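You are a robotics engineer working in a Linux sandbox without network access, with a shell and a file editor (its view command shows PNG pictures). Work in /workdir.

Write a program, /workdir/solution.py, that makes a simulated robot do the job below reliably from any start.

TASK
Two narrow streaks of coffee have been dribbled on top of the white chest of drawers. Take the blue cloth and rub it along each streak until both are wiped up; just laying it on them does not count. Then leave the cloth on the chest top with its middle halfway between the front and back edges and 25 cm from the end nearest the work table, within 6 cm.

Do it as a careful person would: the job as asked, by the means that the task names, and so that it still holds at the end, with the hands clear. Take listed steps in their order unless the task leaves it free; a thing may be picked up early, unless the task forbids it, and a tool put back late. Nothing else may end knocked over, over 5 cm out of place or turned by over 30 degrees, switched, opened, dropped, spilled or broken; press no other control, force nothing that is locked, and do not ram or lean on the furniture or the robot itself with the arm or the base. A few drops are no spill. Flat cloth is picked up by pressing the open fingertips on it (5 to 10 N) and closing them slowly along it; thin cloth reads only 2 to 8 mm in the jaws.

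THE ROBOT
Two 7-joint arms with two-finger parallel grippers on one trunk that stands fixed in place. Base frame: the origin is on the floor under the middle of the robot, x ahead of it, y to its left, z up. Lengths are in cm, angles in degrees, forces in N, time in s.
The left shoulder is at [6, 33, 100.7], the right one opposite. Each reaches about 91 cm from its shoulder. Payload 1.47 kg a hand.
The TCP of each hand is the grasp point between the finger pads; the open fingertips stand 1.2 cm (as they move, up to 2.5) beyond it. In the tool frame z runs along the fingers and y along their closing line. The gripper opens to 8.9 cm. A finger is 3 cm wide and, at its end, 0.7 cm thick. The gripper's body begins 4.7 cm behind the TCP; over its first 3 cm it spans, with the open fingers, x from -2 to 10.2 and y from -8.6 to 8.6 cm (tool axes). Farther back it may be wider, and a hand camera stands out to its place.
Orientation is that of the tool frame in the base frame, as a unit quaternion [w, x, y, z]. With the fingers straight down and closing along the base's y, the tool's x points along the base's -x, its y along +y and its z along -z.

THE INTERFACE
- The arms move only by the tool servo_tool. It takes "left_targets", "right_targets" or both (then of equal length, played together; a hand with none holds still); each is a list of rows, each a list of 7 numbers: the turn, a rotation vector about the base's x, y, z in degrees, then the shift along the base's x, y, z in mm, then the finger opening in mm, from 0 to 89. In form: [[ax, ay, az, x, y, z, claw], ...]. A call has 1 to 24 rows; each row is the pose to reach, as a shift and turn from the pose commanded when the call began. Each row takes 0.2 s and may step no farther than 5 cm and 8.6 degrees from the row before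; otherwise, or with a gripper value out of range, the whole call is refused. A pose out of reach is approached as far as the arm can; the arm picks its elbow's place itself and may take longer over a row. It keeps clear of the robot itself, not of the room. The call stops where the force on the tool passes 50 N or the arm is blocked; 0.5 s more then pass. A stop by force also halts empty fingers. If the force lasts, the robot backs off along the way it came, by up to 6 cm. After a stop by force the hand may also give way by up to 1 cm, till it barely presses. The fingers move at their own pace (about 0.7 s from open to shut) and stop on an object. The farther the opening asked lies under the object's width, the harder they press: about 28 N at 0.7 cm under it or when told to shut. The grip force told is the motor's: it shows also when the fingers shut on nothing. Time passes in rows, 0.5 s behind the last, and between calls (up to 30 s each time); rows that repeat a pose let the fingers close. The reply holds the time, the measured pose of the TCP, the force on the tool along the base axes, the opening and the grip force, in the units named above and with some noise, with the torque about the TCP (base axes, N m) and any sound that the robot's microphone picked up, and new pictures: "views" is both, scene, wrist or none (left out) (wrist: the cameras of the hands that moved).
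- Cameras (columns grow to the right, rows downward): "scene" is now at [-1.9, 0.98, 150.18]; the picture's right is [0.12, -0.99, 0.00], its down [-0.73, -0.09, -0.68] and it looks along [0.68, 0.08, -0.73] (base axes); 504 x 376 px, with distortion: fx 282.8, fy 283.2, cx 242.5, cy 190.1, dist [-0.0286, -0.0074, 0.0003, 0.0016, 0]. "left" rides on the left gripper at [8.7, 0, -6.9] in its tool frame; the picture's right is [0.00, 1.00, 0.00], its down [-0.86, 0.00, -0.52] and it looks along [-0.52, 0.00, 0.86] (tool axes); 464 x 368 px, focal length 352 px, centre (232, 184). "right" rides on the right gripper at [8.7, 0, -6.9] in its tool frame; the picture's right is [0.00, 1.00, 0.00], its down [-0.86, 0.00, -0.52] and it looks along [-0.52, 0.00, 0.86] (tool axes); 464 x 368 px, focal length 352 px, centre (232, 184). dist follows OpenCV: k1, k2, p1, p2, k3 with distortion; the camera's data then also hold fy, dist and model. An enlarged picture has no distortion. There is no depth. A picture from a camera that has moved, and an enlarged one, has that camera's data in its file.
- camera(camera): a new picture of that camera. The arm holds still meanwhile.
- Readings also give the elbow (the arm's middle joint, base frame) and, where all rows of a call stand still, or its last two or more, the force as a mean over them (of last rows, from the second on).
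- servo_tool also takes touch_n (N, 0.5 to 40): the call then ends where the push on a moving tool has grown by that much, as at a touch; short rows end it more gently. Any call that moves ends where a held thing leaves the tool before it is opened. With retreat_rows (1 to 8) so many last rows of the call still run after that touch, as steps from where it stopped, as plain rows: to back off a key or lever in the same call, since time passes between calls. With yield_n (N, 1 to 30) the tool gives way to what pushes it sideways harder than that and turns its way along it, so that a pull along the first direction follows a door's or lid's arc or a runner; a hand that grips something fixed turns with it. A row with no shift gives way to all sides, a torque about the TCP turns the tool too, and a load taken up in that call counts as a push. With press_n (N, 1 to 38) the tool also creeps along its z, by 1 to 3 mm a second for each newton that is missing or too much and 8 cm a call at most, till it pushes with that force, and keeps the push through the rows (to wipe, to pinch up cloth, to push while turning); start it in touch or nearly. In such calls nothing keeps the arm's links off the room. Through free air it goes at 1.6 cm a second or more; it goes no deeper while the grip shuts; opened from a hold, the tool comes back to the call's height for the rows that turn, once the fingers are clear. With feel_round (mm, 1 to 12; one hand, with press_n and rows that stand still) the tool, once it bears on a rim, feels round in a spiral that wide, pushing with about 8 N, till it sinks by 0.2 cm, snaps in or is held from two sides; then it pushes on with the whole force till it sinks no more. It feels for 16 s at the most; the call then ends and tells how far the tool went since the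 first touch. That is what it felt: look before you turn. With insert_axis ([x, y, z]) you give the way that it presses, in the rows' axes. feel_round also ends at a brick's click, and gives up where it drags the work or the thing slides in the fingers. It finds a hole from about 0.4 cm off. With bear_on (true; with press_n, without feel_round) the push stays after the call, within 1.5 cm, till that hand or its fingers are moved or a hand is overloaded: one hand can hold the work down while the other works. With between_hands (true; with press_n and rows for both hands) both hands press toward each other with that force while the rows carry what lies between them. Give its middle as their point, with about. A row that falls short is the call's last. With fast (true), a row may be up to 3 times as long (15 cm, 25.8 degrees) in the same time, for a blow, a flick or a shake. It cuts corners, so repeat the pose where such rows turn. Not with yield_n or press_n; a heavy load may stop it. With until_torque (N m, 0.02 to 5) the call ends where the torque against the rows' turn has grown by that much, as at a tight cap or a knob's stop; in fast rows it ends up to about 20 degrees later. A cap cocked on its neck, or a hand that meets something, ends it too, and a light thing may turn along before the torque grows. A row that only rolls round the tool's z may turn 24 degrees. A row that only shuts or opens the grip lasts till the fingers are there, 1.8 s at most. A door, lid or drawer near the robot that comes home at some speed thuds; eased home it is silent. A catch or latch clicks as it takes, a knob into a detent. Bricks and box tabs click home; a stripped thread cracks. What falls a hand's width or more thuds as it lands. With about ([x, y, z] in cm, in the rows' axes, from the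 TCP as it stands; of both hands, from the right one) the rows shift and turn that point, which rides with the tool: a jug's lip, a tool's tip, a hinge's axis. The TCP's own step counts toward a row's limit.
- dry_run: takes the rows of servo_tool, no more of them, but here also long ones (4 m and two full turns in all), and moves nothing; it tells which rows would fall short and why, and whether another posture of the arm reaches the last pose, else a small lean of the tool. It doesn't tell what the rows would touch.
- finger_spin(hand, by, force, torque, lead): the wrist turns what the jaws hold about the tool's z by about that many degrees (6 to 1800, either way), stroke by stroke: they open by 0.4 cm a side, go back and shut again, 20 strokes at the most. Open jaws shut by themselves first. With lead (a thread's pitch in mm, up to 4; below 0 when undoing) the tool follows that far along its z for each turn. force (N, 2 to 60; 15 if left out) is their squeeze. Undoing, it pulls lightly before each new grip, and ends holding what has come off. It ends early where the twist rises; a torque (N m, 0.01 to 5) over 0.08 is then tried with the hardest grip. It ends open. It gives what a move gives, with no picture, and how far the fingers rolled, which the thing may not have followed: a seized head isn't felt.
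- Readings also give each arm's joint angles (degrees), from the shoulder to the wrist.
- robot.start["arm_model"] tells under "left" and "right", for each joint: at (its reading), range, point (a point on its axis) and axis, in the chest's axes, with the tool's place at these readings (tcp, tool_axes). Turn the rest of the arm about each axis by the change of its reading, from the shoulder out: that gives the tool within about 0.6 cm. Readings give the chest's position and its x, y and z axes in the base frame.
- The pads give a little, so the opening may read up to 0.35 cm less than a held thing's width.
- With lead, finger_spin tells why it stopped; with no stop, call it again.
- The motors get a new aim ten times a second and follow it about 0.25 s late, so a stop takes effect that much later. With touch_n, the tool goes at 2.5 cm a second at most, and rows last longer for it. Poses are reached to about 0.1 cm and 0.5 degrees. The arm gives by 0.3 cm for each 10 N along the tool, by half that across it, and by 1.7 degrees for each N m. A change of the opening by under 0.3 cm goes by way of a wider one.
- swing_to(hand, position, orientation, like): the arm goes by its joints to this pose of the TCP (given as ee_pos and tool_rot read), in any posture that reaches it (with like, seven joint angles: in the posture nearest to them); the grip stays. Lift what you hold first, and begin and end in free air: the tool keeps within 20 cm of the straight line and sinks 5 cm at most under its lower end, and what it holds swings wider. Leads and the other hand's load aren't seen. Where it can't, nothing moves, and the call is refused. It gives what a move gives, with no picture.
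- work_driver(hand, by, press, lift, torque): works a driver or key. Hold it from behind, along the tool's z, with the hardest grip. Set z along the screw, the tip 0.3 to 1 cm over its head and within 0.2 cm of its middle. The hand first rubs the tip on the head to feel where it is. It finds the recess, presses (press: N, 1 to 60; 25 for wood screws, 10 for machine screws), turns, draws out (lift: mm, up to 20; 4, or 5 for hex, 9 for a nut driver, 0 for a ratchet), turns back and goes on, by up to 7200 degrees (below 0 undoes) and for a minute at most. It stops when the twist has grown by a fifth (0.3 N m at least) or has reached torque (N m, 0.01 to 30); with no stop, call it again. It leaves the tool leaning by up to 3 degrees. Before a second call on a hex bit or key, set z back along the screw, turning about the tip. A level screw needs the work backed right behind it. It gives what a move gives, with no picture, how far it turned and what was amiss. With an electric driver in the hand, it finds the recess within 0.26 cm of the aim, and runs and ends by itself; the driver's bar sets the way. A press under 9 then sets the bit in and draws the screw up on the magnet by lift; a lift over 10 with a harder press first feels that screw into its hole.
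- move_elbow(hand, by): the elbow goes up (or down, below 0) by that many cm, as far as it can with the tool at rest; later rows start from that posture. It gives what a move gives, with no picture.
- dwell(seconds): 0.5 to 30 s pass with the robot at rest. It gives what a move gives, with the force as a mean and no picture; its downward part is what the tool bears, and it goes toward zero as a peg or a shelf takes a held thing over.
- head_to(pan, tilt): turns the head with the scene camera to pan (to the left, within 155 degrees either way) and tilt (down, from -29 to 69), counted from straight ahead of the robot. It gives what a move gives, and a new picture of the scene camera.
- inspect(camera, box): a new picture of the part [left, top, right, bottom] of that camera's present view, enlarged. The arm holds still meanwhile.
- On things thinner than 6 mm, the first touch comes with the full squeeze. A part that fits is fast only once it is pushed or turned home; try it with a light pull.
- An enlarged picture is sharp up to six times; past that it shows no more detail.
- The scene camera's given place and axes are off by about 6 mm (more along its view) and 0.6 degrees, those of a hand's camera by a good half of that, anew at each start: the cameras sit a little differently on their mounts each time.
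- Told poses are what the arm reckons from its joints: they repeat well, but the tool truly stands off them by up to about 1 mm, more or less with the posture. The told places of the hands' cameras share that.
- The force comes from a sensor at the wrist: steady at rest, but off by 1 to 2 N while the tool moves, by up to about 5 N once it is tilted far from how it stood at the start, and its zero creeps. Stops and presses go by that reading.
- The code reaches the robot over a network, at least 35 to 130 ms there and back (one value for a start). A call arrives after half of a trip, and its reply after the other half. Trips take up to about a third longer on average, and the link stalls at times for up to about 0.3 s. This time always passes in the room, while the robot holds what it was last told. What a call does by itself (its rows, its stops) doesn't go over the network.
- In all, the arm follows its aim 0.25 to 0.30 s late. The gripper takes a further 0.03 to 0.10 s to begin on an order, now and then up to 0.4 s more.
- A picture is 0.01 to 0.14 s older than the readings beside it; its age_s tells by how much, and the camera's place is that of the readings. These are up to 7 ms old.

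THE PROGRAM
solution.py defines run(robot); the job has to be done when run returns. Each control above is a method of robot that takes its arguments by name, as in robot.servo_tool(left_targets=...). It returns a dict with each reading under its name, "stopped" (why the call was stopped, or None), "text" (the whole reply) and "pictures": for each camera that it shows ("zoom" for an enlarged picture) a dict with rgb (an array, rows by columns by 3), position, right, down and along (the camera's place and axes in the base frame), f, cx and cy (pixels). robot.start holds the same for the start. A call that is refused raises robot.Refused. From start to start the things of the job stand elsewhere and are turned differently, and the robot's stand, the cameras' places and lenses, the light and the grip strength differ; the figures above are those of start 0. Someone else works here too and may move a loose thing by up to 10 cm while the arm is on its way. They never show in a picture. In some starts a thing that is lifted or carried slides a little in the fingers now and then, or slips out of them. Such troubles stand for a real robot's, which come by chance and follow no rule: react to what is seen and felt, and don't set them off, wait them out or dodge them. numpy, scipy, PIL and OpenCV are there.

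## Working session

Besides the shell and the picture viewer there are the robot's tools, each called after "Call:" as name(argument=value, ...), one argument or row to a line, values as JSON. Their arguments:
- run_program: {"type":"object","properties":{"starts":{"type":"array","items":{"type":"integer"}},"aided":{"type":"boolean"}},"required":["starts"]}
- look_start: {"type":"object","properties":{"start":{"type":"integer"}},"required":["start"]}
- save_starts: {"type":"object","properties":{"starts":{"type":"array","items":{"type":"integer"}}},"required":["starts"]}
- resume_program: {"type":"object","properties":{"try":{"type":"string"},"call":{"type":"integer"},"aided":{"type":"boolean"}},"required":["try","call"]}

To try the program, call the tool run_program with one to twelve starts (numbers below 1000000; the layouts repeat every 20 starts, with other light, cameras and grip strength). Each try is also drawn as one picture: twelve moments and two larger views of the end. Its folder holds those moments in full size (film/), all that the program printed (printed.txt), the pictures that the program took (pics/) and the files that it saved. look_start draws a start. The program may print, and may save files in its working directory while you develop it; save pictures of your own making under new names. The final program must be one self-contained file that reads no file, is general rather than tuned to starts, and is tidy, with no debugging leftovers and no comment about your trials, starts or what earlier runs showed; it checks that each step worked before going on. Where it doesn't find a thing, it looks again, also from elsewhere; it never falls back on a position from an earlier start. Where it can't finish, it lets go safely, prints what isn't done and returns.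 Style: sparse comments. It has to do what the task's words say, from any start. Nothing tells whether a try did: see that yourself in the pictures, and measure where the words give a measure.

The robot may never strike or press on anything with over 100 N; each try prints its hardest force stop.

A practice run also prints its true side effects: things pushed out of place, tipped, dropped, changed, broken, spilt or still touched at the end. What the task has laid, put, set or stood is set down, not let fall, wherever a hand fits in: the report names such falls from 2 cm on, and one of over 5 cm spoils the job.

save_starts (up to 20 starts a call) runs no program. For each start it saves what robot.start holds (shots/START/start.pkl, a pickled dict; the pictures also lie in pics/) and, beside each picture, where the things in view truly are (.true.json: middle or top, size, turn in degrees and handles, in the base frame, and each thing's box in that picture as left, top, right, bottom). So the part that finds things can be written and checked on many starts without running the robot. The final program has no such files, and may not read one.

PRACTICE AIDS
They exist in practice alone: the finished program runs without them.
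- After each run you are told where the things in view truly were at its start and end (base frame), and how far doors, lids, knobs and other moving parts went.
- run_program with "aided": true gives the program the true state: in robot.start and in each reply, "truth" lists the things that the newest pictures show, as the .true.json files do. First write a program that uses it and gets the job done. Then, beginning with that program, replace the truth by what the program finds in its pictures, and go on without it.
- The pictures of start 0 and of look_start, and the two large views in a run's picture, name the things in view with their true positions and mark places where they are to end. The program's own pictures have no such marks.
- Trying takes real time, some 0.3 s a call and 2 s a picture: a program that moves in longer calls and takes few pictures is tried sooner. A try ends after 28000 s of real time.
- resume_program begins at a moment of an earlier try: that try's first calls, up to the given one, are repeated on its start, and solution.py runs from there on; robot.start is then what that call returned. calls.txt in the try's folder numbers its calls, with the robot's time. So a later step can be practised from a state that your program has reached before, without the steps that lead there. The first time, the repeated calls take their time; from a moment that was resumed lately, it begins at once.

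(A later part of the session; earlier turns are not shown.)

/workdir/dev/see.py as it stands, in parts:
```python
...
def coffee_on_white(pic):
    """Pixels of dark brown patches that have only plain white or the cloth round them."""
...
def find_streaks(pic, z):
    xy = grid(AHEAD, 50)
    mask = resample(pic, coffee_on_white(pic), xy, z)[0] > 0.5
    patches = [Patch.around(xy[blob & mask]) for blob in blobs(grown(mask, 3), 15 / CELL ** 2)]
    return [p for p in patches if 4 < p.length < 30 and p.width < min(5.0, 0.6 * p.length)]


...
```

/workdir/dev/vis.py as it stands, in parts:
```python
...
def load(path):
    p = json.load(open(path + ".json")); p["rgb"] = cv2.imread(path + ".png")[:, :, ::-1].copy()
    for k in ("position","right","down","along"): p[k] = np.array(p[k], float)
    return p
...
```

```bash
cd /workdir; cat dev/act.py; cat dev/shim.py
```

```text
# ---------------------------------------------------------------- moving

OPEN, SHUT = 89.0, 0.0
DOWN = Rotation.from_quat([0, 1, 0, 0])
STRAIGHT_DOWN = dict(insert_axis=[0, 0, -1])


class Hand:
    """One arm, moved to poses in the base frame."""

    def __init__(self, robot, side, readings):
        self.robot, self.side, self.readings = robot, side, readings
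        self.shoulder = np.array(robot.start["arm_model"][side]["point"][1][:2]) + readings["chest position"][:2]
        self.claw = OPEN

    @property
    def pos(self):
        return np.array(self.readings[self.side + "_ee_pos"], float)

    @property
    def rot(self):
        return Rotation.from_quat(np.roll(self.readings[self.side + "_tool_rot"], -1))

    @property
    def opening(self):
        return self.readings[self.side + "_opening"]

    @property
    def push(self):
        return self.readings[self.side + "_ft_force"][2]

    @property
    def tip_depth(self):
        """How far the lowest edge of the fingertips lies under the TCP."""
        axes = self.rot.as_matrix()
        return (1.2 if self.claw == OPEN else 2.5) * abs(axes[2, 2]) + 1.5 * abs(axes[2, 0])

    @property
    def tip_height(self):
        return self.pos[2] - self.tip_depth

    def reach_to(self, xy):
        return np.linalg.norm(xy - self.shoulder, axis=-1)

    def outward(self, xy):
        return (xy - self.shoulder) / self.reach_to(xy)

    def offset(self, pos, rot):
        return np.r_[(rot * self.rot.inv()).as_rotvec(degrees=True), (np.asarray(pos) - self.pos) * 10]

    def targets(self, offsets, claws=None):
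        claws = [self.claw] * len(offsets) if claws is None else claws
        return {self.side + "_targets": [[*map(float, o), float(c)] for o, c in zip(offsets, claws)]}

    def servo(self, offsets, claws=None, **options):
        reply = self.robot.servo_tool(**self.targets(offsets, claws), **options)
        self.readings.update(reply)
        return reply

    def move(self, pos, rot=None, step=3.0, **options):
        """Go along a straight line, in rows of step cm at the most."""
        rot = self.rot if rot is None else rot
        for _ in range(6):
            whole = self.offset(pos, rot)
            count = max(1, int(np.ceil(max(np.linalg.norm(whole[:3]) / 6, np.linalg.norm(whole[3:]) / 10 / step))))
            reply = self.servo([whole * (i + 1) / count for i in range(min(count, 24))], **options)
            if count <= 24 or reply["stopped"]:
                break
        return reply

    def attitude(self, points, least_lean=5):
        """The most upright attitude in which the hand reaches all the points with a little to spare."""
        out = self.outward(max((p[:2] for p in points), key=self.reach_to))
        # Straight along the arm, the last joint would be at its end.
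        heading = Rotation.from_euler("z", np.degrees(np.arctan2(out[1], out[0])) + 15, degrees=True)
        for lean in range(least_lean, 26, 5):
            rot = heading * Rotation.from_euler("y", -lean, degrees=True) * DOWN
            offsets = [self.offset(p + np.r_[0.7 * out, 0], rot) for p in points]
            if "fall short" not in self.robot.dry_run(**self.targets(offsets))["text"]:
                break
        return rot

    def touch_down(self, z, doubt):
        """Lower the fingertips gently till they touch; whether that is within doubt cm of height z."""
        for _ in range(3):
            before = self.tip_height
            self.move([*self.pos[:2], z + self.tip_depth - doubt], step=0.5, touch_n=3)
            if self.tip_height < z + doubt or self.tip_height > before - 0.3:
                break
        return self.tip_height < z + doubt

    def press(self, force, claws, **options):
        """Keep a push on the surface while the fingers go through these openings."""
        self.claw = claws[-1]
        return self.servo([np.zeros(6)] * len(claws), claws, press_n=force, **STRAIGHT_DOWN, **options)

    def bear_on(self, force, **options):
        for _ in range(3):
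            reply = self.press(force, [self.claw] * 3, **options)
            if self.push > force / 2:
                return reply
        raise GiveUp("the fingers don't meet the chest top where it was seen")

    def rub(self, corners, force, step=1.4):
        """Slide along a path on the surface under a steady push, till its end or a stop."""
        path, here = [], self.pos[:2]
        for corner in corners:
            count = int(np.ceil(np.linalg.norm(corner - here) / step))
            path += [here + (corner - here) * (i + 1) / count for i in range(count)]
            here = corner
        for part in np.array_split(path, int(np.ceil(len(path) / 24))):
            offsets = [np.r_[0, 0, 0, (p - self.pos[:2]) * 10, 0] for p in part]
            reply = self.servo(offsets, press_n=force, **STRAIGHT_DOWN)
            if reply["stopped"] or np.linalg.norm(self.pos[:2] - part[-1]) > 2.5:
                return


# ---------------------------------------------------------------- the job

PINCH_N, RUB_N = 7.0, 8.0
CARRY = 14.5         # cm from the top to the TCP, at which the hanging cloth just clears it
HEAP = 1.3           # cm, mean height of the crumpled cloth
REACH = 79.0         # cm from the shoulder, for a pinch
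VIEWPOINTS = [       # left TCP, right TCP, head pan and tilt
    ([38, 17, 118], [36, -27, 117], 0, 47),
    ([32, 24, 122], [30, -20, 122], 12, 42),
    ([42, 30, 120], [40, -36, 120], -12, 52),
]
RIGHT_REST = [26, -48, 116]


class Job:
    """The left hand works; the right one only lends its camera."""

    def __init__(self, robot):
        self.robot = robot
        readings = dict(robot.start)
        self.hand, self.helper = Hand(robot, "left", readings), Hand(robot, "right", readings)
        self.z = self.top = self.white = self.cloth_xy = None
        self.views, self.streaks = {}, []
        self.head_error = np.zeros(3)
        self.handled = self.holding = self.wiped = self.placed = False

    @property
    def cloth_z(self):
        return self.z + (HEAP if self.handled else 0.1)

    def above(self, xy, height):
        return np.r_[xy, self.z + height]

    def go(self, pos, rot=None, **options):
        """A move through free air that has to arrive, with the cloth if it is held."""
        for _ in range(3):
            reply = self.hand.move(pos, rot, **options)
            self.check_hold()
            reason = reply["stopped"]
            if not reason or np.linalg.norm(self.hand.pos - pos) < 1.5:
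                return reply
            if "force" in reason or "block" in reason:
                break
        raise GiveUp(f"the arm was stopped on its way ({reason})")

    def rise(self, height):
        if self.hand.pos[2] < self.z + height - 1:
            self.go(self.above(self.hand.pos[:2], height), step=2.0)

    def check_hold(self):
        if not self.holding or self.hand.opening > 0.1:
            return
        pic = self.robot.camera(camera="left")["pictures"]["left"]
        u, v = project(pic, self.hand.pos + self.hand.rot.apply([1.5, 0, 3.5])).astype(int)
        if is_blue(balanced(pic, self.white))[v - 25:v + 15, u - 30:u + 30].mean() < 0.4:
            self.holding, self.cloth_xy = False, self.hand.pos[:2]
            raise ClothLost

    def corrected(self, pic):
        return dict(pic, position=pic["position"] - self.head_error)

    def scene(self):
        return self.corrected(self.robot.camera(camera="scene")["pictures"]["scene"])

    def enlarge(self, points, low, high):
        """An enlarged head picture of the top round the points, from low to high cm beyond them in x and y."""
        (x0, y0), (x1, y1) = np.min(points, 0) - low, np.max(points, 0) + high
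        pic = self.corrected(self.views["scene"])
        uv = project(pic, [[x, y, self.z] for x in (x0, x1) for y in (y0, y1)])
        uv = np.clip(uv, 0, np.array(pic["rgb"].shape[1::-1]) - 1)
        box = [int(v) for v in (*uv.min(0), *uv.max(0))]
        return self.robot.inspect(camera="scene", box=box)["pictures"]["zoom"]

    def survey(self):
        """Find the top's height and edges, the streaks and the cloth."""
        for wanted in (2, 1):        # the cloth may hide a streak
            for left, right, pan, tilt in VIEWPOINTS:
                self.views = {"left": self.hand.move(left, DOWN, views="wrist")["pictures"]["left"],
                              "right": self.helper.move(right, DOWN, views="wrist")["pictures"]["right"],
                              "scene": self.robot.head_to(pan=pan, tilt=tilt)["pictures"]["scene"]}
                self.head_error = np.zeros(3)
                self.z = find_height(list(self.views.values()))
                cloth = self.z and find_cloth(self.views["scene"], self.z)
                if not cloth:
                    continue
                streaks = [s for s in find_streaks(self.views["scene"], self.z)
                           if np.linalg.norm(s.middle - cloth.middle) < 55]
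                if len(streaks) < wanted:
                    continue
                self.views["zoom"] = self.enlarge([s.middle for s in streaks], (20, 22), (44, 20))
                if self.measure():
                    self.white, self.cloth_xy = white_of(self.views["left"]), cloth.middle
                    return
        raise GiveUp("the chest top with the cloth and the coffee on it wasn't found")

    def measure(self):
        """Place streaks and edges by the survey's pictures; the hands' nearer cameras correct the head's."""
        close = [s for side in ("left", "right") for s in find_streaks(self.views[side], self.z)]
        errors = [s.middle - c.middle for s in find_streaks(self.views["zoom"], self.z) for c in close
                  if np.linalg.norm(s.middle - c.middle) < 5 and abs(s.length - c.length) < 2]
        if not errors:
            return False
        self.head_error = np.r_[np.mean(errors, 0), 0]
        zoom = self.corrected(self.views["zoom"])
        streaks = sorted(find_streaks(zoom, self.z), key=lambda s: -s.middle[1])
        top = streaks and find_top(zoom, self.z, streaks)
        if top:
            self.top, self.streaks = top, streaks
        return bool(top)

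    def look_at_cloth(self):
        """The cloth as the hand's camera sees it from above; the head looks too if that fails."""
        cloth = None
        for back, side in ((12, 0), (12, 0), (15, 6), (15, -6), (22, 0)):
            out = self.hand.outward(self.cloth_xy)
            lookout = self.above(self.cloth_xy - back * out + side * np.array([-out[1], out[0]]), 10 + back * 0.85)
            self.rise(12)
            pic = self.go(lookout, self.hand.attitude([lookout], 10), views="wrist")["pictures"]["left"]
            seen = find_cloth(pic, self.cloth_z, self.top, self.white)
            if seen and seen.whole:
                self.cloth_xy = seen.middle
                return seen
            seen = max(seen, find_cloth(self.scene(), self.cloth_z, self.top), key=lambda c: c.area if c else 0)
            if seen:
                cloth, self.cloth_xy = seen, seen.middle
        if cloth is None:
            raise GiveUp("the cloth isn't to be seen on the chest top")
        return cloth

    def press_on_cloth(self):
        """Set the open fingertips on the cloth's middle, starting over if it is moved meanwhile."""
        hand, earlier = self.hand, None
        hand.claw = OPEN
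        for _ in range(5):
            cloth = self.look_at_cloth()
            confirmed = earlier is not None and np.linalg.norm(cloth.middle - earlier.middle) < 1.5
            earlier = cloth

            def moved(reply):
                return not confirmed and cloth_has_moved(reply["pictures"]["left"], self.cloth_z, cloth, self.white)

            usable = cloth.cells[(self.top.margin(cloth.cells) > 3) & (hand.reach_to(cloth.cells) < REACH)]
            if not len(usable):
                raise GiveUp("the cloth lies where it can't be pinched up")
            spot = usable[np.argmin(np.linalg.norm(usable - cloth.middle, axis=1))]
            rot = hand.attitude([self.above(spot, 7), self.above(spot, 1.5)])
            if moved(self.go(self.above(spot, 7), rot, views="wrist")):
                continue
            if hand.touch_down(self.z, 3.5) and not moved(hand.bear_on(PINCH_N, views="wrist")):
                return
        raise GiveUp("the fingers couldn't be set on the cloth")

    def take_cloth(self):
        self.placed = False
        for _ in range(5):
            self.press_on_cloth()
            felt = self.hand.tip_height - 0.1
            self.hand.press(PINCH_N, [*np.linspace(OPEN - 5, 14, 15), SHUT, SHUT])
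            if not self.handled:
                self.z, self.handled = felt, True
                self.measure()
            self.holding = True
            try:
                return self.lift()
            except ClothLost:
                print("The cloth didn't stay in the fingers; pinching it again.")
        raise GiveUp("the cloth couldn't be picked up")

    def lift(self):
        """Up from the surface, drawing back toward the shoulder only as far as the reach asks."""
        self.rise(6)
        here = self.hand.pos[:2]
        back = np.clip(self.hand.reach_to(here) - 68, 0, 4)
        self.go(self.above(here - back * self.hand.outward(here), CARRY), step=2.0)

    def set_down(self, xy, others=()):
        """Carry the cloth over xy and lower it till the fingertips bear on it."""
        hand = self.hand
        rot = hand.attitude([self.above(xy, CARRY), *(self.above(p, 3) for p in (xy, *others))])
        self.go(self.above(xy, CARRY), rot, step=2.5)
        self.go(self.above(xy, hand.tip_depth + 6.5), step=2.0)
        arrived = hand.touch_down(self.z, 2.5)
        self.check_hold()
        if not arrived:
            raise GiveUp("something is in the way under the cloth")

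    def wipe(self, patch):
        """Rub to and fro along the patch: down its middle, along its sides, then between them."""
        def run_out(end, direction, most):
            return next((p for p in (end + direction * d for d in np.arange(most, 0, -0.5))
                         if self.top.margin(p) > 3.5), end)

        far, near = run_out(patch.far, patch.axis, 2.5), run_out(patch.near, -patch.axis, 2.0)
        side = np.array([-patch.axis[1], patch.axis[0]]) * np.clip(patch.width / 2, 1.5, 3.5)
        self.set_down(far, [near, far - side])
        self.hand.bear_on(RUB_N)
        self.hand.rub([corner for there, back in ((0, 0), (1, -1), (-0.5, 0.5))
                       for corner in (far + there * side, near + there * side, near + back * side, far + back * side)],
                      RUB_N)
        self.lift()

    def coffee_left(self):
        """Patches still to be wiped; a held cloth is kept out of the head's view of them."""
        place = self.top.cloth_place
        for height in (CARRY + 3.5, CARRY + 10):
            if self.holding:
                self.go(self.above(place, height), self.hand.attitude([self.above(place, height)]), step=2.5)
            self.streaks += [s for s in find_streaks(self.scene(), self.z)
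                             if self.top.margin(s.middle) > 1 and np.linalg.norm(s.middle - place) < 45
                             and all(np.linalg.norm(s.middle - k.middle) > 6 for k in self.streaks)]
            zoom = self.corrected(self.enlarge([p for s in self.streaks for p in (s.near, s.far)], 8, 8))
            found = [find_smears(zoom, self.z, self.top, s) for s in self.streaks]
            if not self.holding or min(shown for _, shown in found) > 0.9:
                break
        patches = [patch for patch, _ in found if patch]
        self.wiped = not patches and len(self.streaks) >= 2
        return patches

    def let_go(self):
        """Open against the surface, which spreads the pinched fold, and draw the fingers out."""
        self.hand.press(4, list(np.linspace(8, OPEN, 8)))
        self.holding, self.cloth_xy = False, self.hand.pos[:2]
        self.hand.move(self.hand.pos - self.hand.rot.apply([0, 0, 12]), step=1.5)

    def with_cloth(self, action, *args):
        """Do a step that needs the cloth, picking it up first and again if it slips out."""
        for _ in range(5):
            if not self.holding:
                self.take_cloth()
            try:
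                return action(*args)
            except ClothLost:
                print("The cloth slipped out of the fingers; picking it up again.")
        raise GiveUp("the cloth keeps slipping out of the fingers")

    def wipe_up(self, patches):
        for _ in range(4):
            for patch in patches:
                self.with_cloth(self.wipe, patch)
            patches = self.with_cloth(self.coffee_left)
            if not patches:
                return

    def put_away(self):
        for allowed in (3.0, 3.0, 4.0, 5.0):
            self.with_cloth(self.set_down, self.top.cloth_place)
            self.let_go()
            self.placed = np.linalg.norm(self.look_at_cloth().middle - self.top.cloth_place) < allowed
            if self.placed:
                return

    def work(self):
        self.survey()
        self.helper.move(RIGHT_REST, DOWN)
        self.take_cloth()
        patches = list(self.streaks)
        for _ in range(2):
            self.wipe_up(patches)
            self.put_away()
            patches = self.coffee_left()
            if not patches:
                return

    def withdraw(self):
        """Lay down what is held and take the hand clear of the chest."""
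        if self.top is None:
            return
        if self.holding:
            try:
                self.rise(CARRY)
                self.set_down(self.top.cloth_place)
            except (GiveUp, ClothLost):
                if self.holding:
                    self.hand.touch_down(self.z, 2.5)
        if self.holding:
            self.let_go()
        self.hand.claw = OPEN
        here = self.hand.pos
        if here[2] < self.z + 15:
            self.hand.move(self.above(here[:2] - 4 * self.hand.outward(here[:2]), 18), step=2.0)


def run(robot):
    job = Job(robot)
    for step in (job.work, job.withdraw):
        try:
            step()
        except (GiveUp, robot.Refused) as reason:
            print(f"Stopped: {reason}.")
    undone = [text for done, text in ((job.wiped, "the coffee isn't all wiped up"),
                                      (job.placed, "the cloth isn't known to lie at its place")) if not done]
    print(f"Not done: {'; '.join(undone)}." if undone else "Both streaks are wiped up and the cloth is in its place.")


_run = run
class _Log:
    def __init__(s, r): s._r = r; s.start = r.start; s.Refused = r.Refused
    def __getattr__(s, n):
        f = getattr(s._r, n)
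        def g(**k):
            import sys
            r = f(**k)
            fr = sys._getframe(1); names = []
            while fr and len(names) < 6 and fr.f_code.co_name != "run": names.append(fr.f_code.co_name); fr = fr.f_back
            names = [x for x in names if x not in ("servo", "move", "go", "work", "with_cloth")][:2]
            with open("log.txt", "a") as o:
                if n == "servo_tool":
                    h = "left" if "left_targets" in k else "right"
                    print(r["clock"], h[0], "<".join(names), r[h+"_ee_pos"], "F", r[h+"_ft_force"], "o", r[h+"_opening"], "g", r[h+"_grasp_force"], "q", [round(x) for x in r[h+"_joint angles"]], "ez", r[h+"_elbow"][2], r["stopped"] and r["stopped"][:110], "SHORT" if "out of reach" in r["text"] else "", [l for l in r["text"].split("\n") if "sound" in l or "heard" in l] or "", file=o)
                elif n == "dry_run": print("  dry", r["text"][:90], file=o)
                else: print(" ", n, "<".join(names), file=o)
            return r
        return g
def _wrap(name):
    f = globals()[name]
    def g(*a, **k):
        r = f(*a, **k)
        with open("log.txt", "a") as o:
            print("   >", name, (r.middle.round(1), r.area, r.whole) if isinstance(r, Cloth) else (r.cloth_place.round(1), r.back - r.front) if isinstance(r, Top) else r, file=o)
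        return r
    globals()[name] = g
for _n in ("find_height", "find_top", "find_cloth", "cloth_has_moved", "find_smears"): _wrap(_n)
def run(robot):
    np.set_printoptions(precision=1, suppress=True)
    _run(_Log(robot))
```

```bash
cd /workdir; grep -E ">|SHORT|press<|lift<" runs/007_start3/log.txt | sed -E 's/ q \[.*ez / ez /; s/np\.(float64|True_)//g' | cut -c1-130 | head -120
```

```text
   > find_height 85.0
   > find_cloth (array([78.4,  6.7]), 358.5625, )
   > find_top (array([68.7, -4.6]), (44.5))
   > find_cloth (array([77.2,  6. ]), 381.5, )
   > cloth_has_moved False
20.5 l press<bear_on [77.31, 5.92, 86.7] F [-0.8, 0.4, 5.9] o 8.93 g 0.3 ez 110.21 None  
   > cloth_has_moved False
29.5 l press<take_cloth [77.3, 5.83, 87.92] F [0.7, -0.7, 7.5] o 0.34 g 3.6 ez 110.71 None  
   > find_top (array([68.8, -4.4]), (44.25))
35.0 l lift<take_cloth [73.49, 7.44, 99.47] F [0.4, -0.2, -0.3] o 0.23 g 27.7 ez 117.79 None  
43.1 l press<bear_on [64.87, 1.45, 87.82] F [-0.4, 0.6, 6.8] o 0.23 g 27.8 ez 118.9 None  
63.3 l lift<wipe [64.4, 2.25, 99.49] F [0.2, -0.5, -0.2] o 0.23 g 28.2 ez 121.31 None  
72.3 l press<bear_on [64.53, -15.59, 88.14] F [0.0, 0.1, 5.5] o 0.23 g 28.2 ez 114.9 None  
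92.8 l lift<wipe [61.05, -12.26, 99.52] F [0.2, -0.6, 0.5] o 0.23 g 28.2 ez 121.98 None  
   > find_smears (None, (1.0))
   > find_smears (None, (1.0))
   > find_smears (Patch(near=array([72.5, 26.7]), far=array([86. , 21.4]), width=(8.25)), (1.0))
98.1 l set_down<wipe [80.78, 12.19, 100.63] F [0.2, -0.8, 0.0] o 0.23 g 27.4 ez 109.11 None SHORT 
99.2 l set_down<wipe [81.52, 13.44, 99.69] F [0.2, -0.3, 0.0] o 0.23 g 28.1 ez 109.1 None SHORT 
106.1 l press<bear_on [81.54, 13.44, 88.18] F [-0.6, 0.2, 7.1] o 0.23 g 27.6 ez 112.9 None  
107.8 l rub<wipe [85.4, 18.28, 88.1] F [-1.3, -2.8, 8.2] o 0.23 g 28.2 ez 104.69 None SHORT 
108.8 l rise<lift [85.29, 18.61, 88.81] F [0.2, -0.5, 0.6] o 0.23 g 28.1 ez 104.6 None SHORT 
110.8 l lift<wipe [81.38, 19.33, 99.65] F [-0.1, -0.3, 0.9] o 0.23 g 28.2 ez 116.2 None  
   > find_smears (None, (1.0))
   > find_smears (None, (1.0))
   > find_smears (Patch(near=array([72.5, 26.7]), far=array([86. , 21.4]), width=(8.25)), (1.0))
117.4 l set_down<wipe [80.12, 11.12, 100.85] F [0.3, -0.4, 0.6] o 0.23 g 27.7 ez 111.9 None SHORT 
118.5 l set_down<wipe [80.96, 12.62, 99.78] F [0.4, -0.5, 0.3] o 0.23 g 27.8 ez 110.31 None SHORT 
125.4 l press<bear_on [80.98, 12.57, 88.2] F [-1.7, 0.2, 6.8] o 0.23 g 28.3 ez 113.11 None  
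127.3 l rub<wipe [85.07, 17.85, 88.17] F [-1.0, -2.7, 7.5] o 0.23 g 27.8 ez 104.81 None SHORT 
128.1 l rise<lift [84.97, 18.15, 88.2] F [0.2, -1.5, 2.6] o 0.23 g 27.6 ez 103.6 None SHORT 
130.3 l lift<wipe [81.01, 18.96, 99.46] F [0.2, -0.7, 0.7] o 0.23 g 28.0 ez 116.1 None  
   > find_smears (None, (1.0))
   > find_smears (None, (1.0))
   > find_smears (Patch(near=array([72.5, 26.7]), far=array([86. , 21.4]), width=(8.25)), (1.0))
136.9 l set_down<wipe [80.1, 11.19, 100.86] F [-0.1, -0.5, 0.3] o 0.23 g 27.9 ez 109.91 None SHORT 
138.1 l set_down<wipe [80.97, 12.52, 99.89] F [0.1, -0.8, 0.7] o 0.23 g 28.2 ez 109.91 None SHORT 
145.1 l press<bear_on [81.04, 12.54, 88.17] F [-0.7, -0.1, 5.4] o 0.23 g 27.8 ez 113.1 None  
146.9 l rub<wipe [85.2, 17.91, 88.14] F [-0.9, -2.9, 7.7] o 0.23 g 27.7 ez 104.49 None SHORT 
147.9 l rise<lift [85.03, 18.2, 88.84] F [0.1, -0.5, 0.7] o 0.23 g 27.7 ez 106.3 None SHORT 
149.9 l lift<wipe [81.11, 18.97, 99.43] F [-0.2, -0.6, 0.2] o 0.23 g 28.2 ez 116.2 None  
   > find_smears (None, (1.0))
   > find_smears (None, (1.0))
   > find_smears (Patch(near=array([72.6, 27. ]), far=array([86.1, 21.6]), width=(8.749999999999998)), (1.0))
168.1 l press<let_go [68.76, -4.39, 87.07] F [0.1, -0.5, 0.5] o 8.89 g 0.0 ez 116.61 None  
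   > find_cloth (array([68.3, -4.7]), 146.25, )
   > find_smears (None, (1.0))
   > find_smears (None, (1.0))
   > find_smears (Patch(near=array([73., 28.]), far=array([87.4, 22.3]), width=(11.500000000000005)), (1.0))
   > find_cloth (array([68.3, -4.7]), 145.9375, )
   > cloth_has_moved False
180.8 l press<bear_on [68.29, -4.79, 86.75] F [-0.7, -1.3, 4.9] o 8.93 g 1.1 ez 114.49 None  
   > cloth_has_moved False
189.9 l press<take_cloth [68.4, -4.83, 88.08] F [0.3, -1.0, 7.0] o 0.68 g 10.7 ez 114.59 None  
192.8 l lift<take_cloth [64.74, -2.66, 99.59] F [-0.1, -0.7, -0.4] o 0.65 g 9.6 ez 120.6 None  
196.3 l set_down<wipe [81.97, 16.39, 99.54] F [0.1, -0.8, 0.0] o 0.65 g 8.7 ez 109.8 None SHORT 
197.2 l set_down<wipe [82.25, 16.97, 99.06] F [0.1, -0.6, 0.4] o 0.65 g 9.3 ez 109.71 None SHORT 
204.0 l press<bear_on [82.35, 16.98, 88.11] F [-1.4, -0.3, 6.0] o 0.65 g 9.5 ez 112.58 None  
205.4 l rub<wipe [85.45, 20.09, 88.1] F [-1.5, -3.2, 7.2] o 0.65 g 9.2 ez 105.0 None SHORT 
206.2 l rise<lift [85.32, 20.33, 88.14] F [0.8, -2.7, 1.9] o 0.65 g 9.4 ez 103.61 None SHORT 
209.1 l lift<wipe [81.37, 21.11, 99.37] F [0.1, -0.7, 0.3] o 0.46 g 3.5 ez 116.2 None  
   > find_smears (None, (1.0))
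   > find_smears (None, (1.0))
   > find_smears (Patch(near=array([72.7, 27.2]), far=array([85.7, 22. ]), width=(9.75)), (1.0))
215.8 l set_down<wipe [81.21, 13.59, 100.56] F [-0.2, -0.8, 0.2] o 0.46 g 4.1 ez 110.89 None SHORT 
216.8 l set_down<wipe [82.08, 15.01, 99.44] F [0.1, -0.8, 0.3] o 0.46 g 3.9 ez 109.29 None SHORT 
223.8 l press<bear_on [82.14, 14.91, 88.13] F [0.0, -0.7, 4.8] o 0.46 g 4.2 ez 112.59 None  
225.4 l rub<wipe [85.77, 19.7, 88.1] F [-1.6, -2.5, 7.3] o 0.46 g 3.9 ez 104.48 None SHORT 
226.2 l rise<lift [85.78, 19.73, 88.1] F [-0.8, -2.9, 6.8] o 0.46 g 4.2 ez 103.9 None SHORT 
228.4 l lift<wipe [81.88, 20.69, 98.9] F [0.0, -0.9, 0.7] o 0.46 g 3.9 ez 115.69 None  
   > find_smears (None, (1.0))
   > find_smears (None, (1.0))
   > find_smears (Patch(near=array([72.6, 27.1]), far=array([85.4, 22. ]), width=(9.5)), (1.0))
235.8 l set_down<wipe [80.71, 12.49, 100.66] F [0.1, -0.6, -0.1] o 0.46 g 3.7 ez 111.01 None SHORT 
237.0 l set_down<wipe [81.55, 13.79, 99.79] F [-0.2, -0.9, -0.1] o 0.46 g 3.9 ez 110.4 None SHORT 
243.9 l press<bear_on [81.55, 13.74, 88.11] F [-1.3, -0.6, 6.3] o 0.46 g 3.7 ez 113.01 None  
245.8 l rub<wipe [85.54, 18.95, 88.09] F [-1.3, -2.7, 7.3] o 0.46 g 3.9 ez 104.5 None SHORT 
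246.6 l rise<lift [85.42, 19.23, 88.09] F [-0.1, -1.4, 2.0] o 0.46 g 3.9 ez 104.58 None SHORT 
248.6 l lift<wipe [81.49, 19.96, 99.42] F [0.1, -0.9, 0.1] o 0.46 g 3.7 ez 116.11 None  
   > find_smears (None, (1.0))
   > find_smears (None, (1.0))
   > find_smears (Patch(near=array([72.5, 26.7]), far=array([84.3, 22. ]), width=(8.750000000000002)), (1.0))
255.9 l set_down<wipe [81.31, 13.64, 100.55] F [-0.1, -0.8, 0.5] o 0.46 g 4.0 ez 111.09 None SHORT 
257.0 l set_down<wipe [82.11, 14.88, 99.48] F [0.1, -0.7, 0.3] o 0.46 g 3.9 ez 108.6 None SHORT 
264.0 l press<bear_on [82.1, 14.87, 88.1] F [-0.4, -0.5, 5.6] o 0.46 g 4.6 ez 112.78 None  
266.0 l rub<wipe [85.88, 20.07, 88.07] F [-1.1, -3.0, 8.5] o 0.46 g 3.9 ez 104.72 None SHORT 
266.8 l rise<lift [85.79, 20.27, 88.09] F [0.1, -1.9, 3.0] o 0.46 g 4.2 ez 103.62 None SHORT 
268.8 l lift<wipe [81.76, 20.96, 99.34] F [0.1, -1.1, -0.2] o 0.46 g 4.1 ez 116.12 None  
   > find_smears (None, (1.0))
   > find_smears (None, (1.0))
   > find_smears (Patch(near=array([72.6, 27.1]), far=array([85.4, 22. ]), width=(9.500000000000004)), (1.0))
283.5 l press<let_go [68.77, -4.35, 86.81] F [-0.3, -0.7, 1.9] o 8.89 g 0.8 ez 116.4 None  
   > find_cloth (array([68.7, -4.7]), 138.0, )
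   > find_smears (None, (1.0))
   > find_smears (None, (1.0))
   > find_smears (Patch(near=array([73., 28.]), far=array([87.9, 22.1]), width=(11.500000000000005)), (1.0))
```

View /workdir/runs/007_start3/film.png

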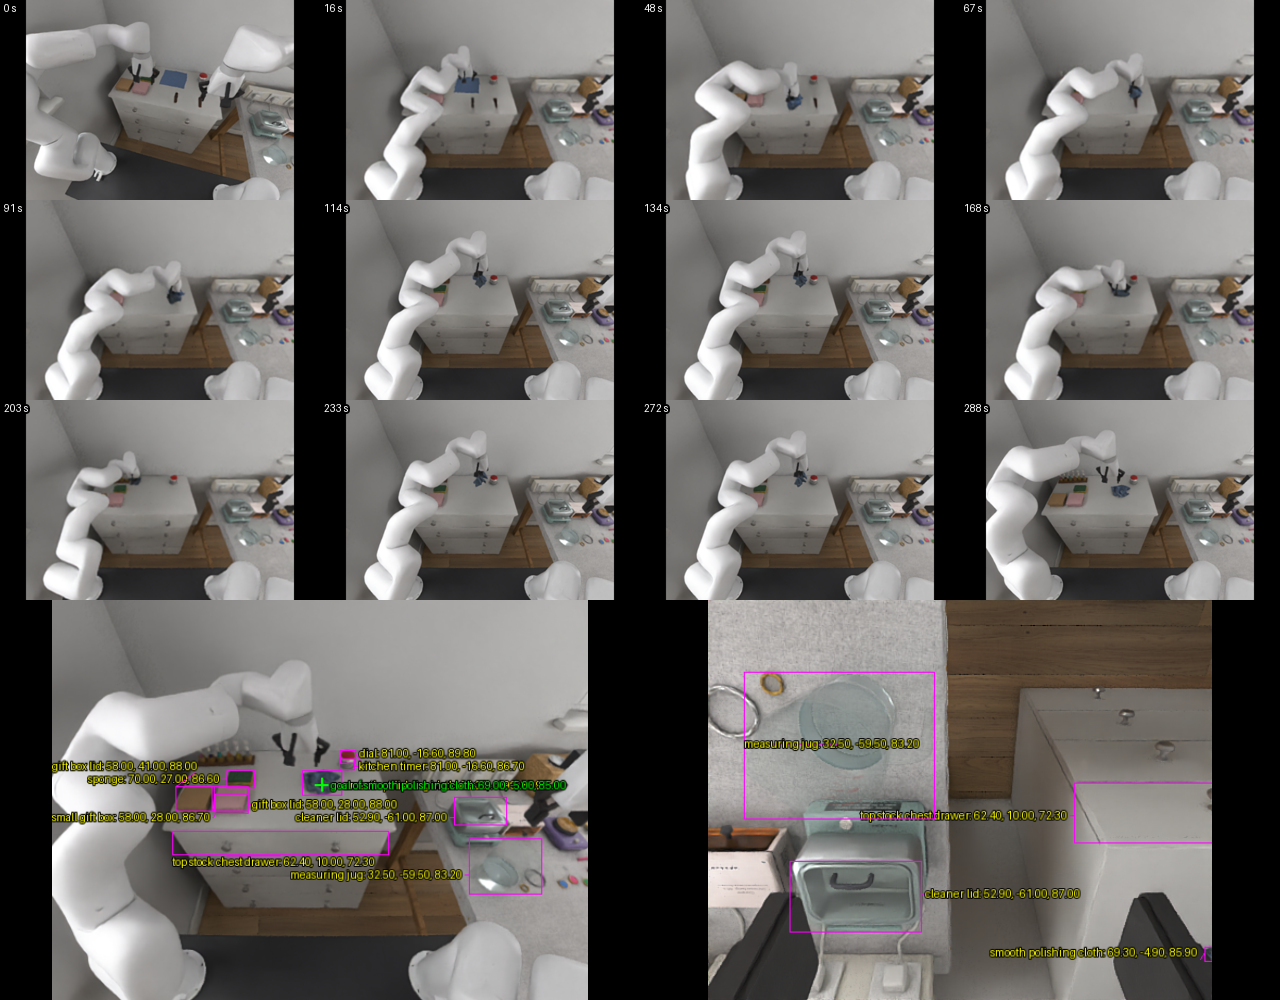

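```bash
cd /workdir; cat dev/vis.py dev/mont.py; cat > /tmp/a.py <<'E'
import sys; sys.path.insert(0,'dev')
from see import *
from vis import load
from PIL import Image
p=load('runs/007_start3/pics/058_scene')
print(find_streaks(p,85))
m=coffee_on_white(p)
im=p['rgb'].copy(); im2=im.copy(); im2[m]=[255,0,255]
o=np.hstack([im[100:260,100:340],im2[100:260,100:340]])
Image.fromarray(o).resize((o.shape[1]*3,o.shape[0]*3),Image.LANCZOS).save('/tmp/o.png')
E
python /tmp/a.py
```

```text
import json, numpy as np, cv2
def load(path):
    p = json.load(open(path + ".json")); p["rgb"] = cv2.imread(path + ".png")[:, :, ::-1].copy()
    for k in ("position","right","down","along"): p[k] = np.array(p[k], float)
    return p
def project(pic, pts):
    d = np.asarray(pts, float) - pic["position"]
    depth = d @ pic["along"]
    x, y = d @ pic["right"] / depth, d @ pic["down"] / depth
    if pic.get("dist") is not None:
        k1, k2, p1, p2, k3 = pic["dist"]; r2 = x*x + y*y
        g = 1 + r2*(k1 + r2*(k2 + r2*k3))
        x, y = x*g + 2*p1*x*y + p2*(r2+2*x*x), y*g + p1*(r2+2*y*y) + 2*p2*x*y
    return np.stack([pic["f"]*x + pic["cx"], pic.get("fy", pic["f"])*y + pic["cy"]], -1)
def ortho(pic, z, x0=35, x1=95, y0=-40, y1=30, res=0.125):
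    xs, ys = np.arange(x1, x0, -res), np.arange(y1, y0, -res)
    P = np.stack([*np.meshgrid(xs, ys, indexing="ij"), np.full((len(xs), len(ys)), z)], -1)
    uv = project(pic, P).astype(np.float32)
    return cv2.remap(pic["rgb"], uv[..., 0], uv[..., 1], cv2.INTER_LINEAR), P
import sys,cv2,numpy as np,os
out=sys.argv[1]; cols=int(sys.argv[2]); files=sys.argv[3:]
ims=[]
for f in files:
    im=cv2.imread(f); s=min(504/im.shape[1],376/im.shape[0])
    if s<1: im=cv2.resize(im,None,fx=s,fy=s,interpolation=cv2.INTER_AREA)
    p=np.zeros((376,504,3),np.uint8); p[:im.shape[0],:im.shape[1]]=im[:376,:504]
    cv2.putText(p,os.path.basename(f)[:-4],(5,18),0,0.6,(0,255,255),2); ims.append(p)
while len(ims)%cols: ims.append(np.zeros((376,504,3),np.uint8))
cv2.imwrite(out,np.vstack([np.hstack(ims[i:i+cols]) for i in range(0,len(ims),cols)]))
[Patch(near=array([79.14378627, 25.54040421]), far=array([86.68975139, 22.44450706]), width=np.float64(3.8370531492069775))]
```

View /tmp/o.png

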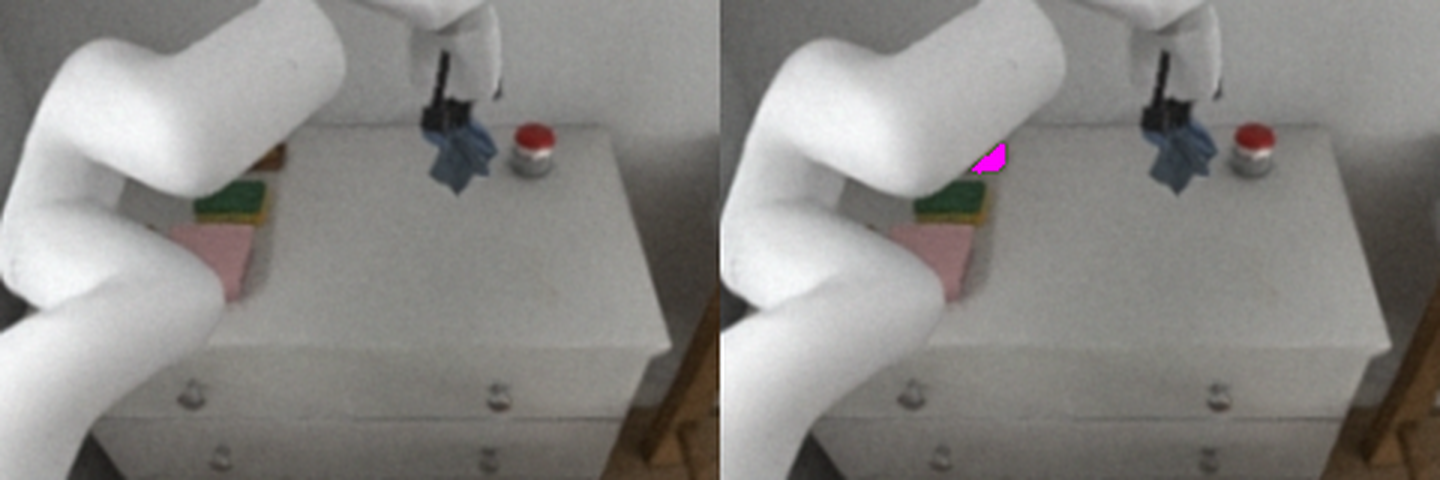

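```bash
cd /workdir; for n in 6 7 8 10 12; do echo "== $n"; cat runs/007_start$n/printed.txt; grep -E ">|SHORT|press<take|lift<|let_go" runs/007_start$n/log.txt | sed -E 's/ q \[.*ez / ez /; s/np\.(float64|True_)//g; s/array//g; s/ F \[[^]]*\]//; s/ez .*None//' | cut -c1-100 | grep -v "moved False"; done; python dev/mont.py /tmp/o.png 3 $(for n in 3 6 7 8 10 12; do ls runs/007_start$n/pics/*zoom.png | tail -1; done)
```

```text
== 6
Both streaks are wiped up and the cloth is in its place.
   > find_height 85.5
   > find_cloth (([67.6,  5.4]), 375.125, )
   > find_top (([57.9, -4.8]), (44.25))
   > find_cloth (([67.3,  6. ]), 376.6875, )
33.4 l press<take_cloth [67.31, 5.9, 87.68] o 0.33 g 5.4   
   > find_top (([58.5, -5.1]), (44.75))
37.3 l lift<take_cloth [67.27, 5.98, 99.43] o 0.33 g 5.5   
65.3 l lift<wipe [54.14, 2.14, 99.45] o 0.33 g 5.5   
94.2 l lift<wipe [54.17, -14.98, 99.55] o 0.33 g 6.4   
   > find_smears (None, (1.0))
   > find_smears (Patch(near=([ 41.5, -16. ]), far=([ 43.8, -15.9]), width=(0.2500000000000027)), (1
116.0 l lift<wipe [46.09, -15.18, 99.5] o 0.33 g 5.3   
   > find_smears (None, (1.0))
   > find_smears (None, (1.0))
128.2 l press<let_go [58.53, -5.1, 86.86] o 8.88 g 0.1   
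130.5 l let_go<put_away [57.6, -4.74, 98.83] o 8.88 g 0.0   
   > find_cloth (([59.8, -5. ]), 145.4375, )
   > find_smears (None, (0.9964871194379391))
   > find_smears (None, (1.0))
== 7
Both streaks are wiped up and the cloth is in its place.
   > find_height 85.0
   > find_cloth (([76.8,  5.4]), 372.0625, )
   > find_top (([68.2, -4.9]), (44.25))
   > find_cloth (([77.4,  5.9]), 402.0625, )
29.8 l press<take_cloth [77.57, 6.07, 87.92] o 0.41 g 3.9   
   > find_top (([68.2, -4.9]), (44.25))
34.1 l lift<take_cloth [73.73, 7.47, 99.28] o 0.24 g 27.8   
61.5 l lift<wipe [63.9, 1.7, 99.4] o 0.24 g 28.3   
90.0 l lift<wipe [60.54, -12.49, 99.44] o 0.24 g 27.7   
   > find_smears (None, (1.0))
   > find_smears (Patch(near=([ 54.2, -16.2]), far=([ 57. , -16.2]), width=(0.7500000000000009)), (1
113.1 l lift<wipe [56.35, -12.87, 99.46] o 0.24 g 28.4   
   > find_smears (None, (1.0))
   > find_smears (None, (1.0))
125.1 l press<let_go [68.16, -4.91, 86.88] o 8.88 g 0.1   
127.2 l let_go<put_away [65.17, -4.09, 98.48] o 8.88 g 0.2   
   > find_cloth (([67.4, -4.7]), 141.625, )
   > find_smears (None, (0.8021077283372365))
   > find_smears (None, (1.0))
== 8
Both streaks are wiped up and the cloth is in its place.
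   > find_height 84.5
   > find_cloth (([73.1,  6.1]), 386.0625, )
   > find_top (([63.7, -5.3]), (44.75))
   > find_cloth (([72.6,  5.6]), 403.4375, )
24.2 l press<take_cloth [72.57, 5.51, 87.7] o 0.29 g 19.7   
   > find_top (([63.3, -5.3]), (44.5))
28.5 l lift<take_cloth [68.79, 6.99, 99.5] o 0.29 g 20.4   
57.1 l lift<wipe [59.2, 1.62, 99.5] o 0.29 g 19.5   
86.9 l lift<wipe [56.2, -12.79, 99.69] o 0.29 g 19.4   
   > find_smears (None, (1.0))
   > find_smears (None, (1.0))
104.8 l press<let_go [63.34, -5.32, 86.55] o 8.88 g 0.3   
107.8 l let_go<put_away [62.32, -5.02, 98.32] o 8.88 g 0.1   
   > find_cloth (([63.8, -5.8]), 146.75, )
   > find_smears (None, (1.0))
   > find_smears (None, (1.0))
== 10
Both streaks are wiped up and the cloth is in its place.
   > find_height 85.0
   > find_cloth (([73.8,  6.5]), 375.6875, )
   > find_top (([64.3, -5.3]), (45.0))
   > find_cloth (([73. ,  5.5]), 408.5, )
30.4 l press<take_cloth [72.96, 5.43, 87.81] o 0.31 g 6.0   
   > find_top (([64.1, -5.5]), (45.0))
34.5 l lift<take_cloth [69.16, 6.98, 99.54] o 0.31 g 5.3   
61.9 l lift<wipe [59.6, 1.49, 99.58] o 0.31 g 5.7   
90.4 l lift<wipe [56.65, -12.78, 99.55] o 0.31 g 5.0   
   > find_smears (None, (1.0))
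   > find_smears (None, (1.0))
102.2 l press<let_go [64.13, -5.47, 86.66] o 8.88 g 0.2   
104.5 l let_go<put_away [63.2, -5.21, 98.58] o 8.88 g 0.1   
   > find_cloth (([65.6, -6.2]), 169.125, )
   > find_smears (None, (1.0))
   > find_smears (None, (1.0))
== 12
Both streaks are wiped up and the cloth is in its place.
   > find_height 85.0
   > find_cloth (([81.2,  5.3]), 401.9375, )
   > find_top (([69.4, -5.9]), (47.0))
   > find_cloth (([77.8,  5.9]), 392.75, )
25.2 l press<take_cloth [77.75, 5.71, 87.82] o 0.23 g 28.3   
   > find_top (([69.4, -5.9]), (47.0))
29.8 l lift<take_cloth [73.99, 7.15, 99.44] o 0.23 g 28.2   
58.0 l lift<wipe [64.65, 1.86, 99.51] o 0.28 g 28.1   
87.4 l lift<wipe [61.4, -13.13, 99.42] o 0.28 g 27.5   
   > find_smears (None, (1.0))
   > find_smears (None, (1.0))
105.1 l press<let_go [69.4, -5.94, 86.97] o 8.88 g 0.0   
107.3 l let_go<put_away [66.49, -5.0, 98.43] o 8.88 g 0.1   
   > find_cloth (([70.4, -6. ]), 153.5625, )
   > find_smears (None, (1.0))
   > find_smears (None, (1.0))
```

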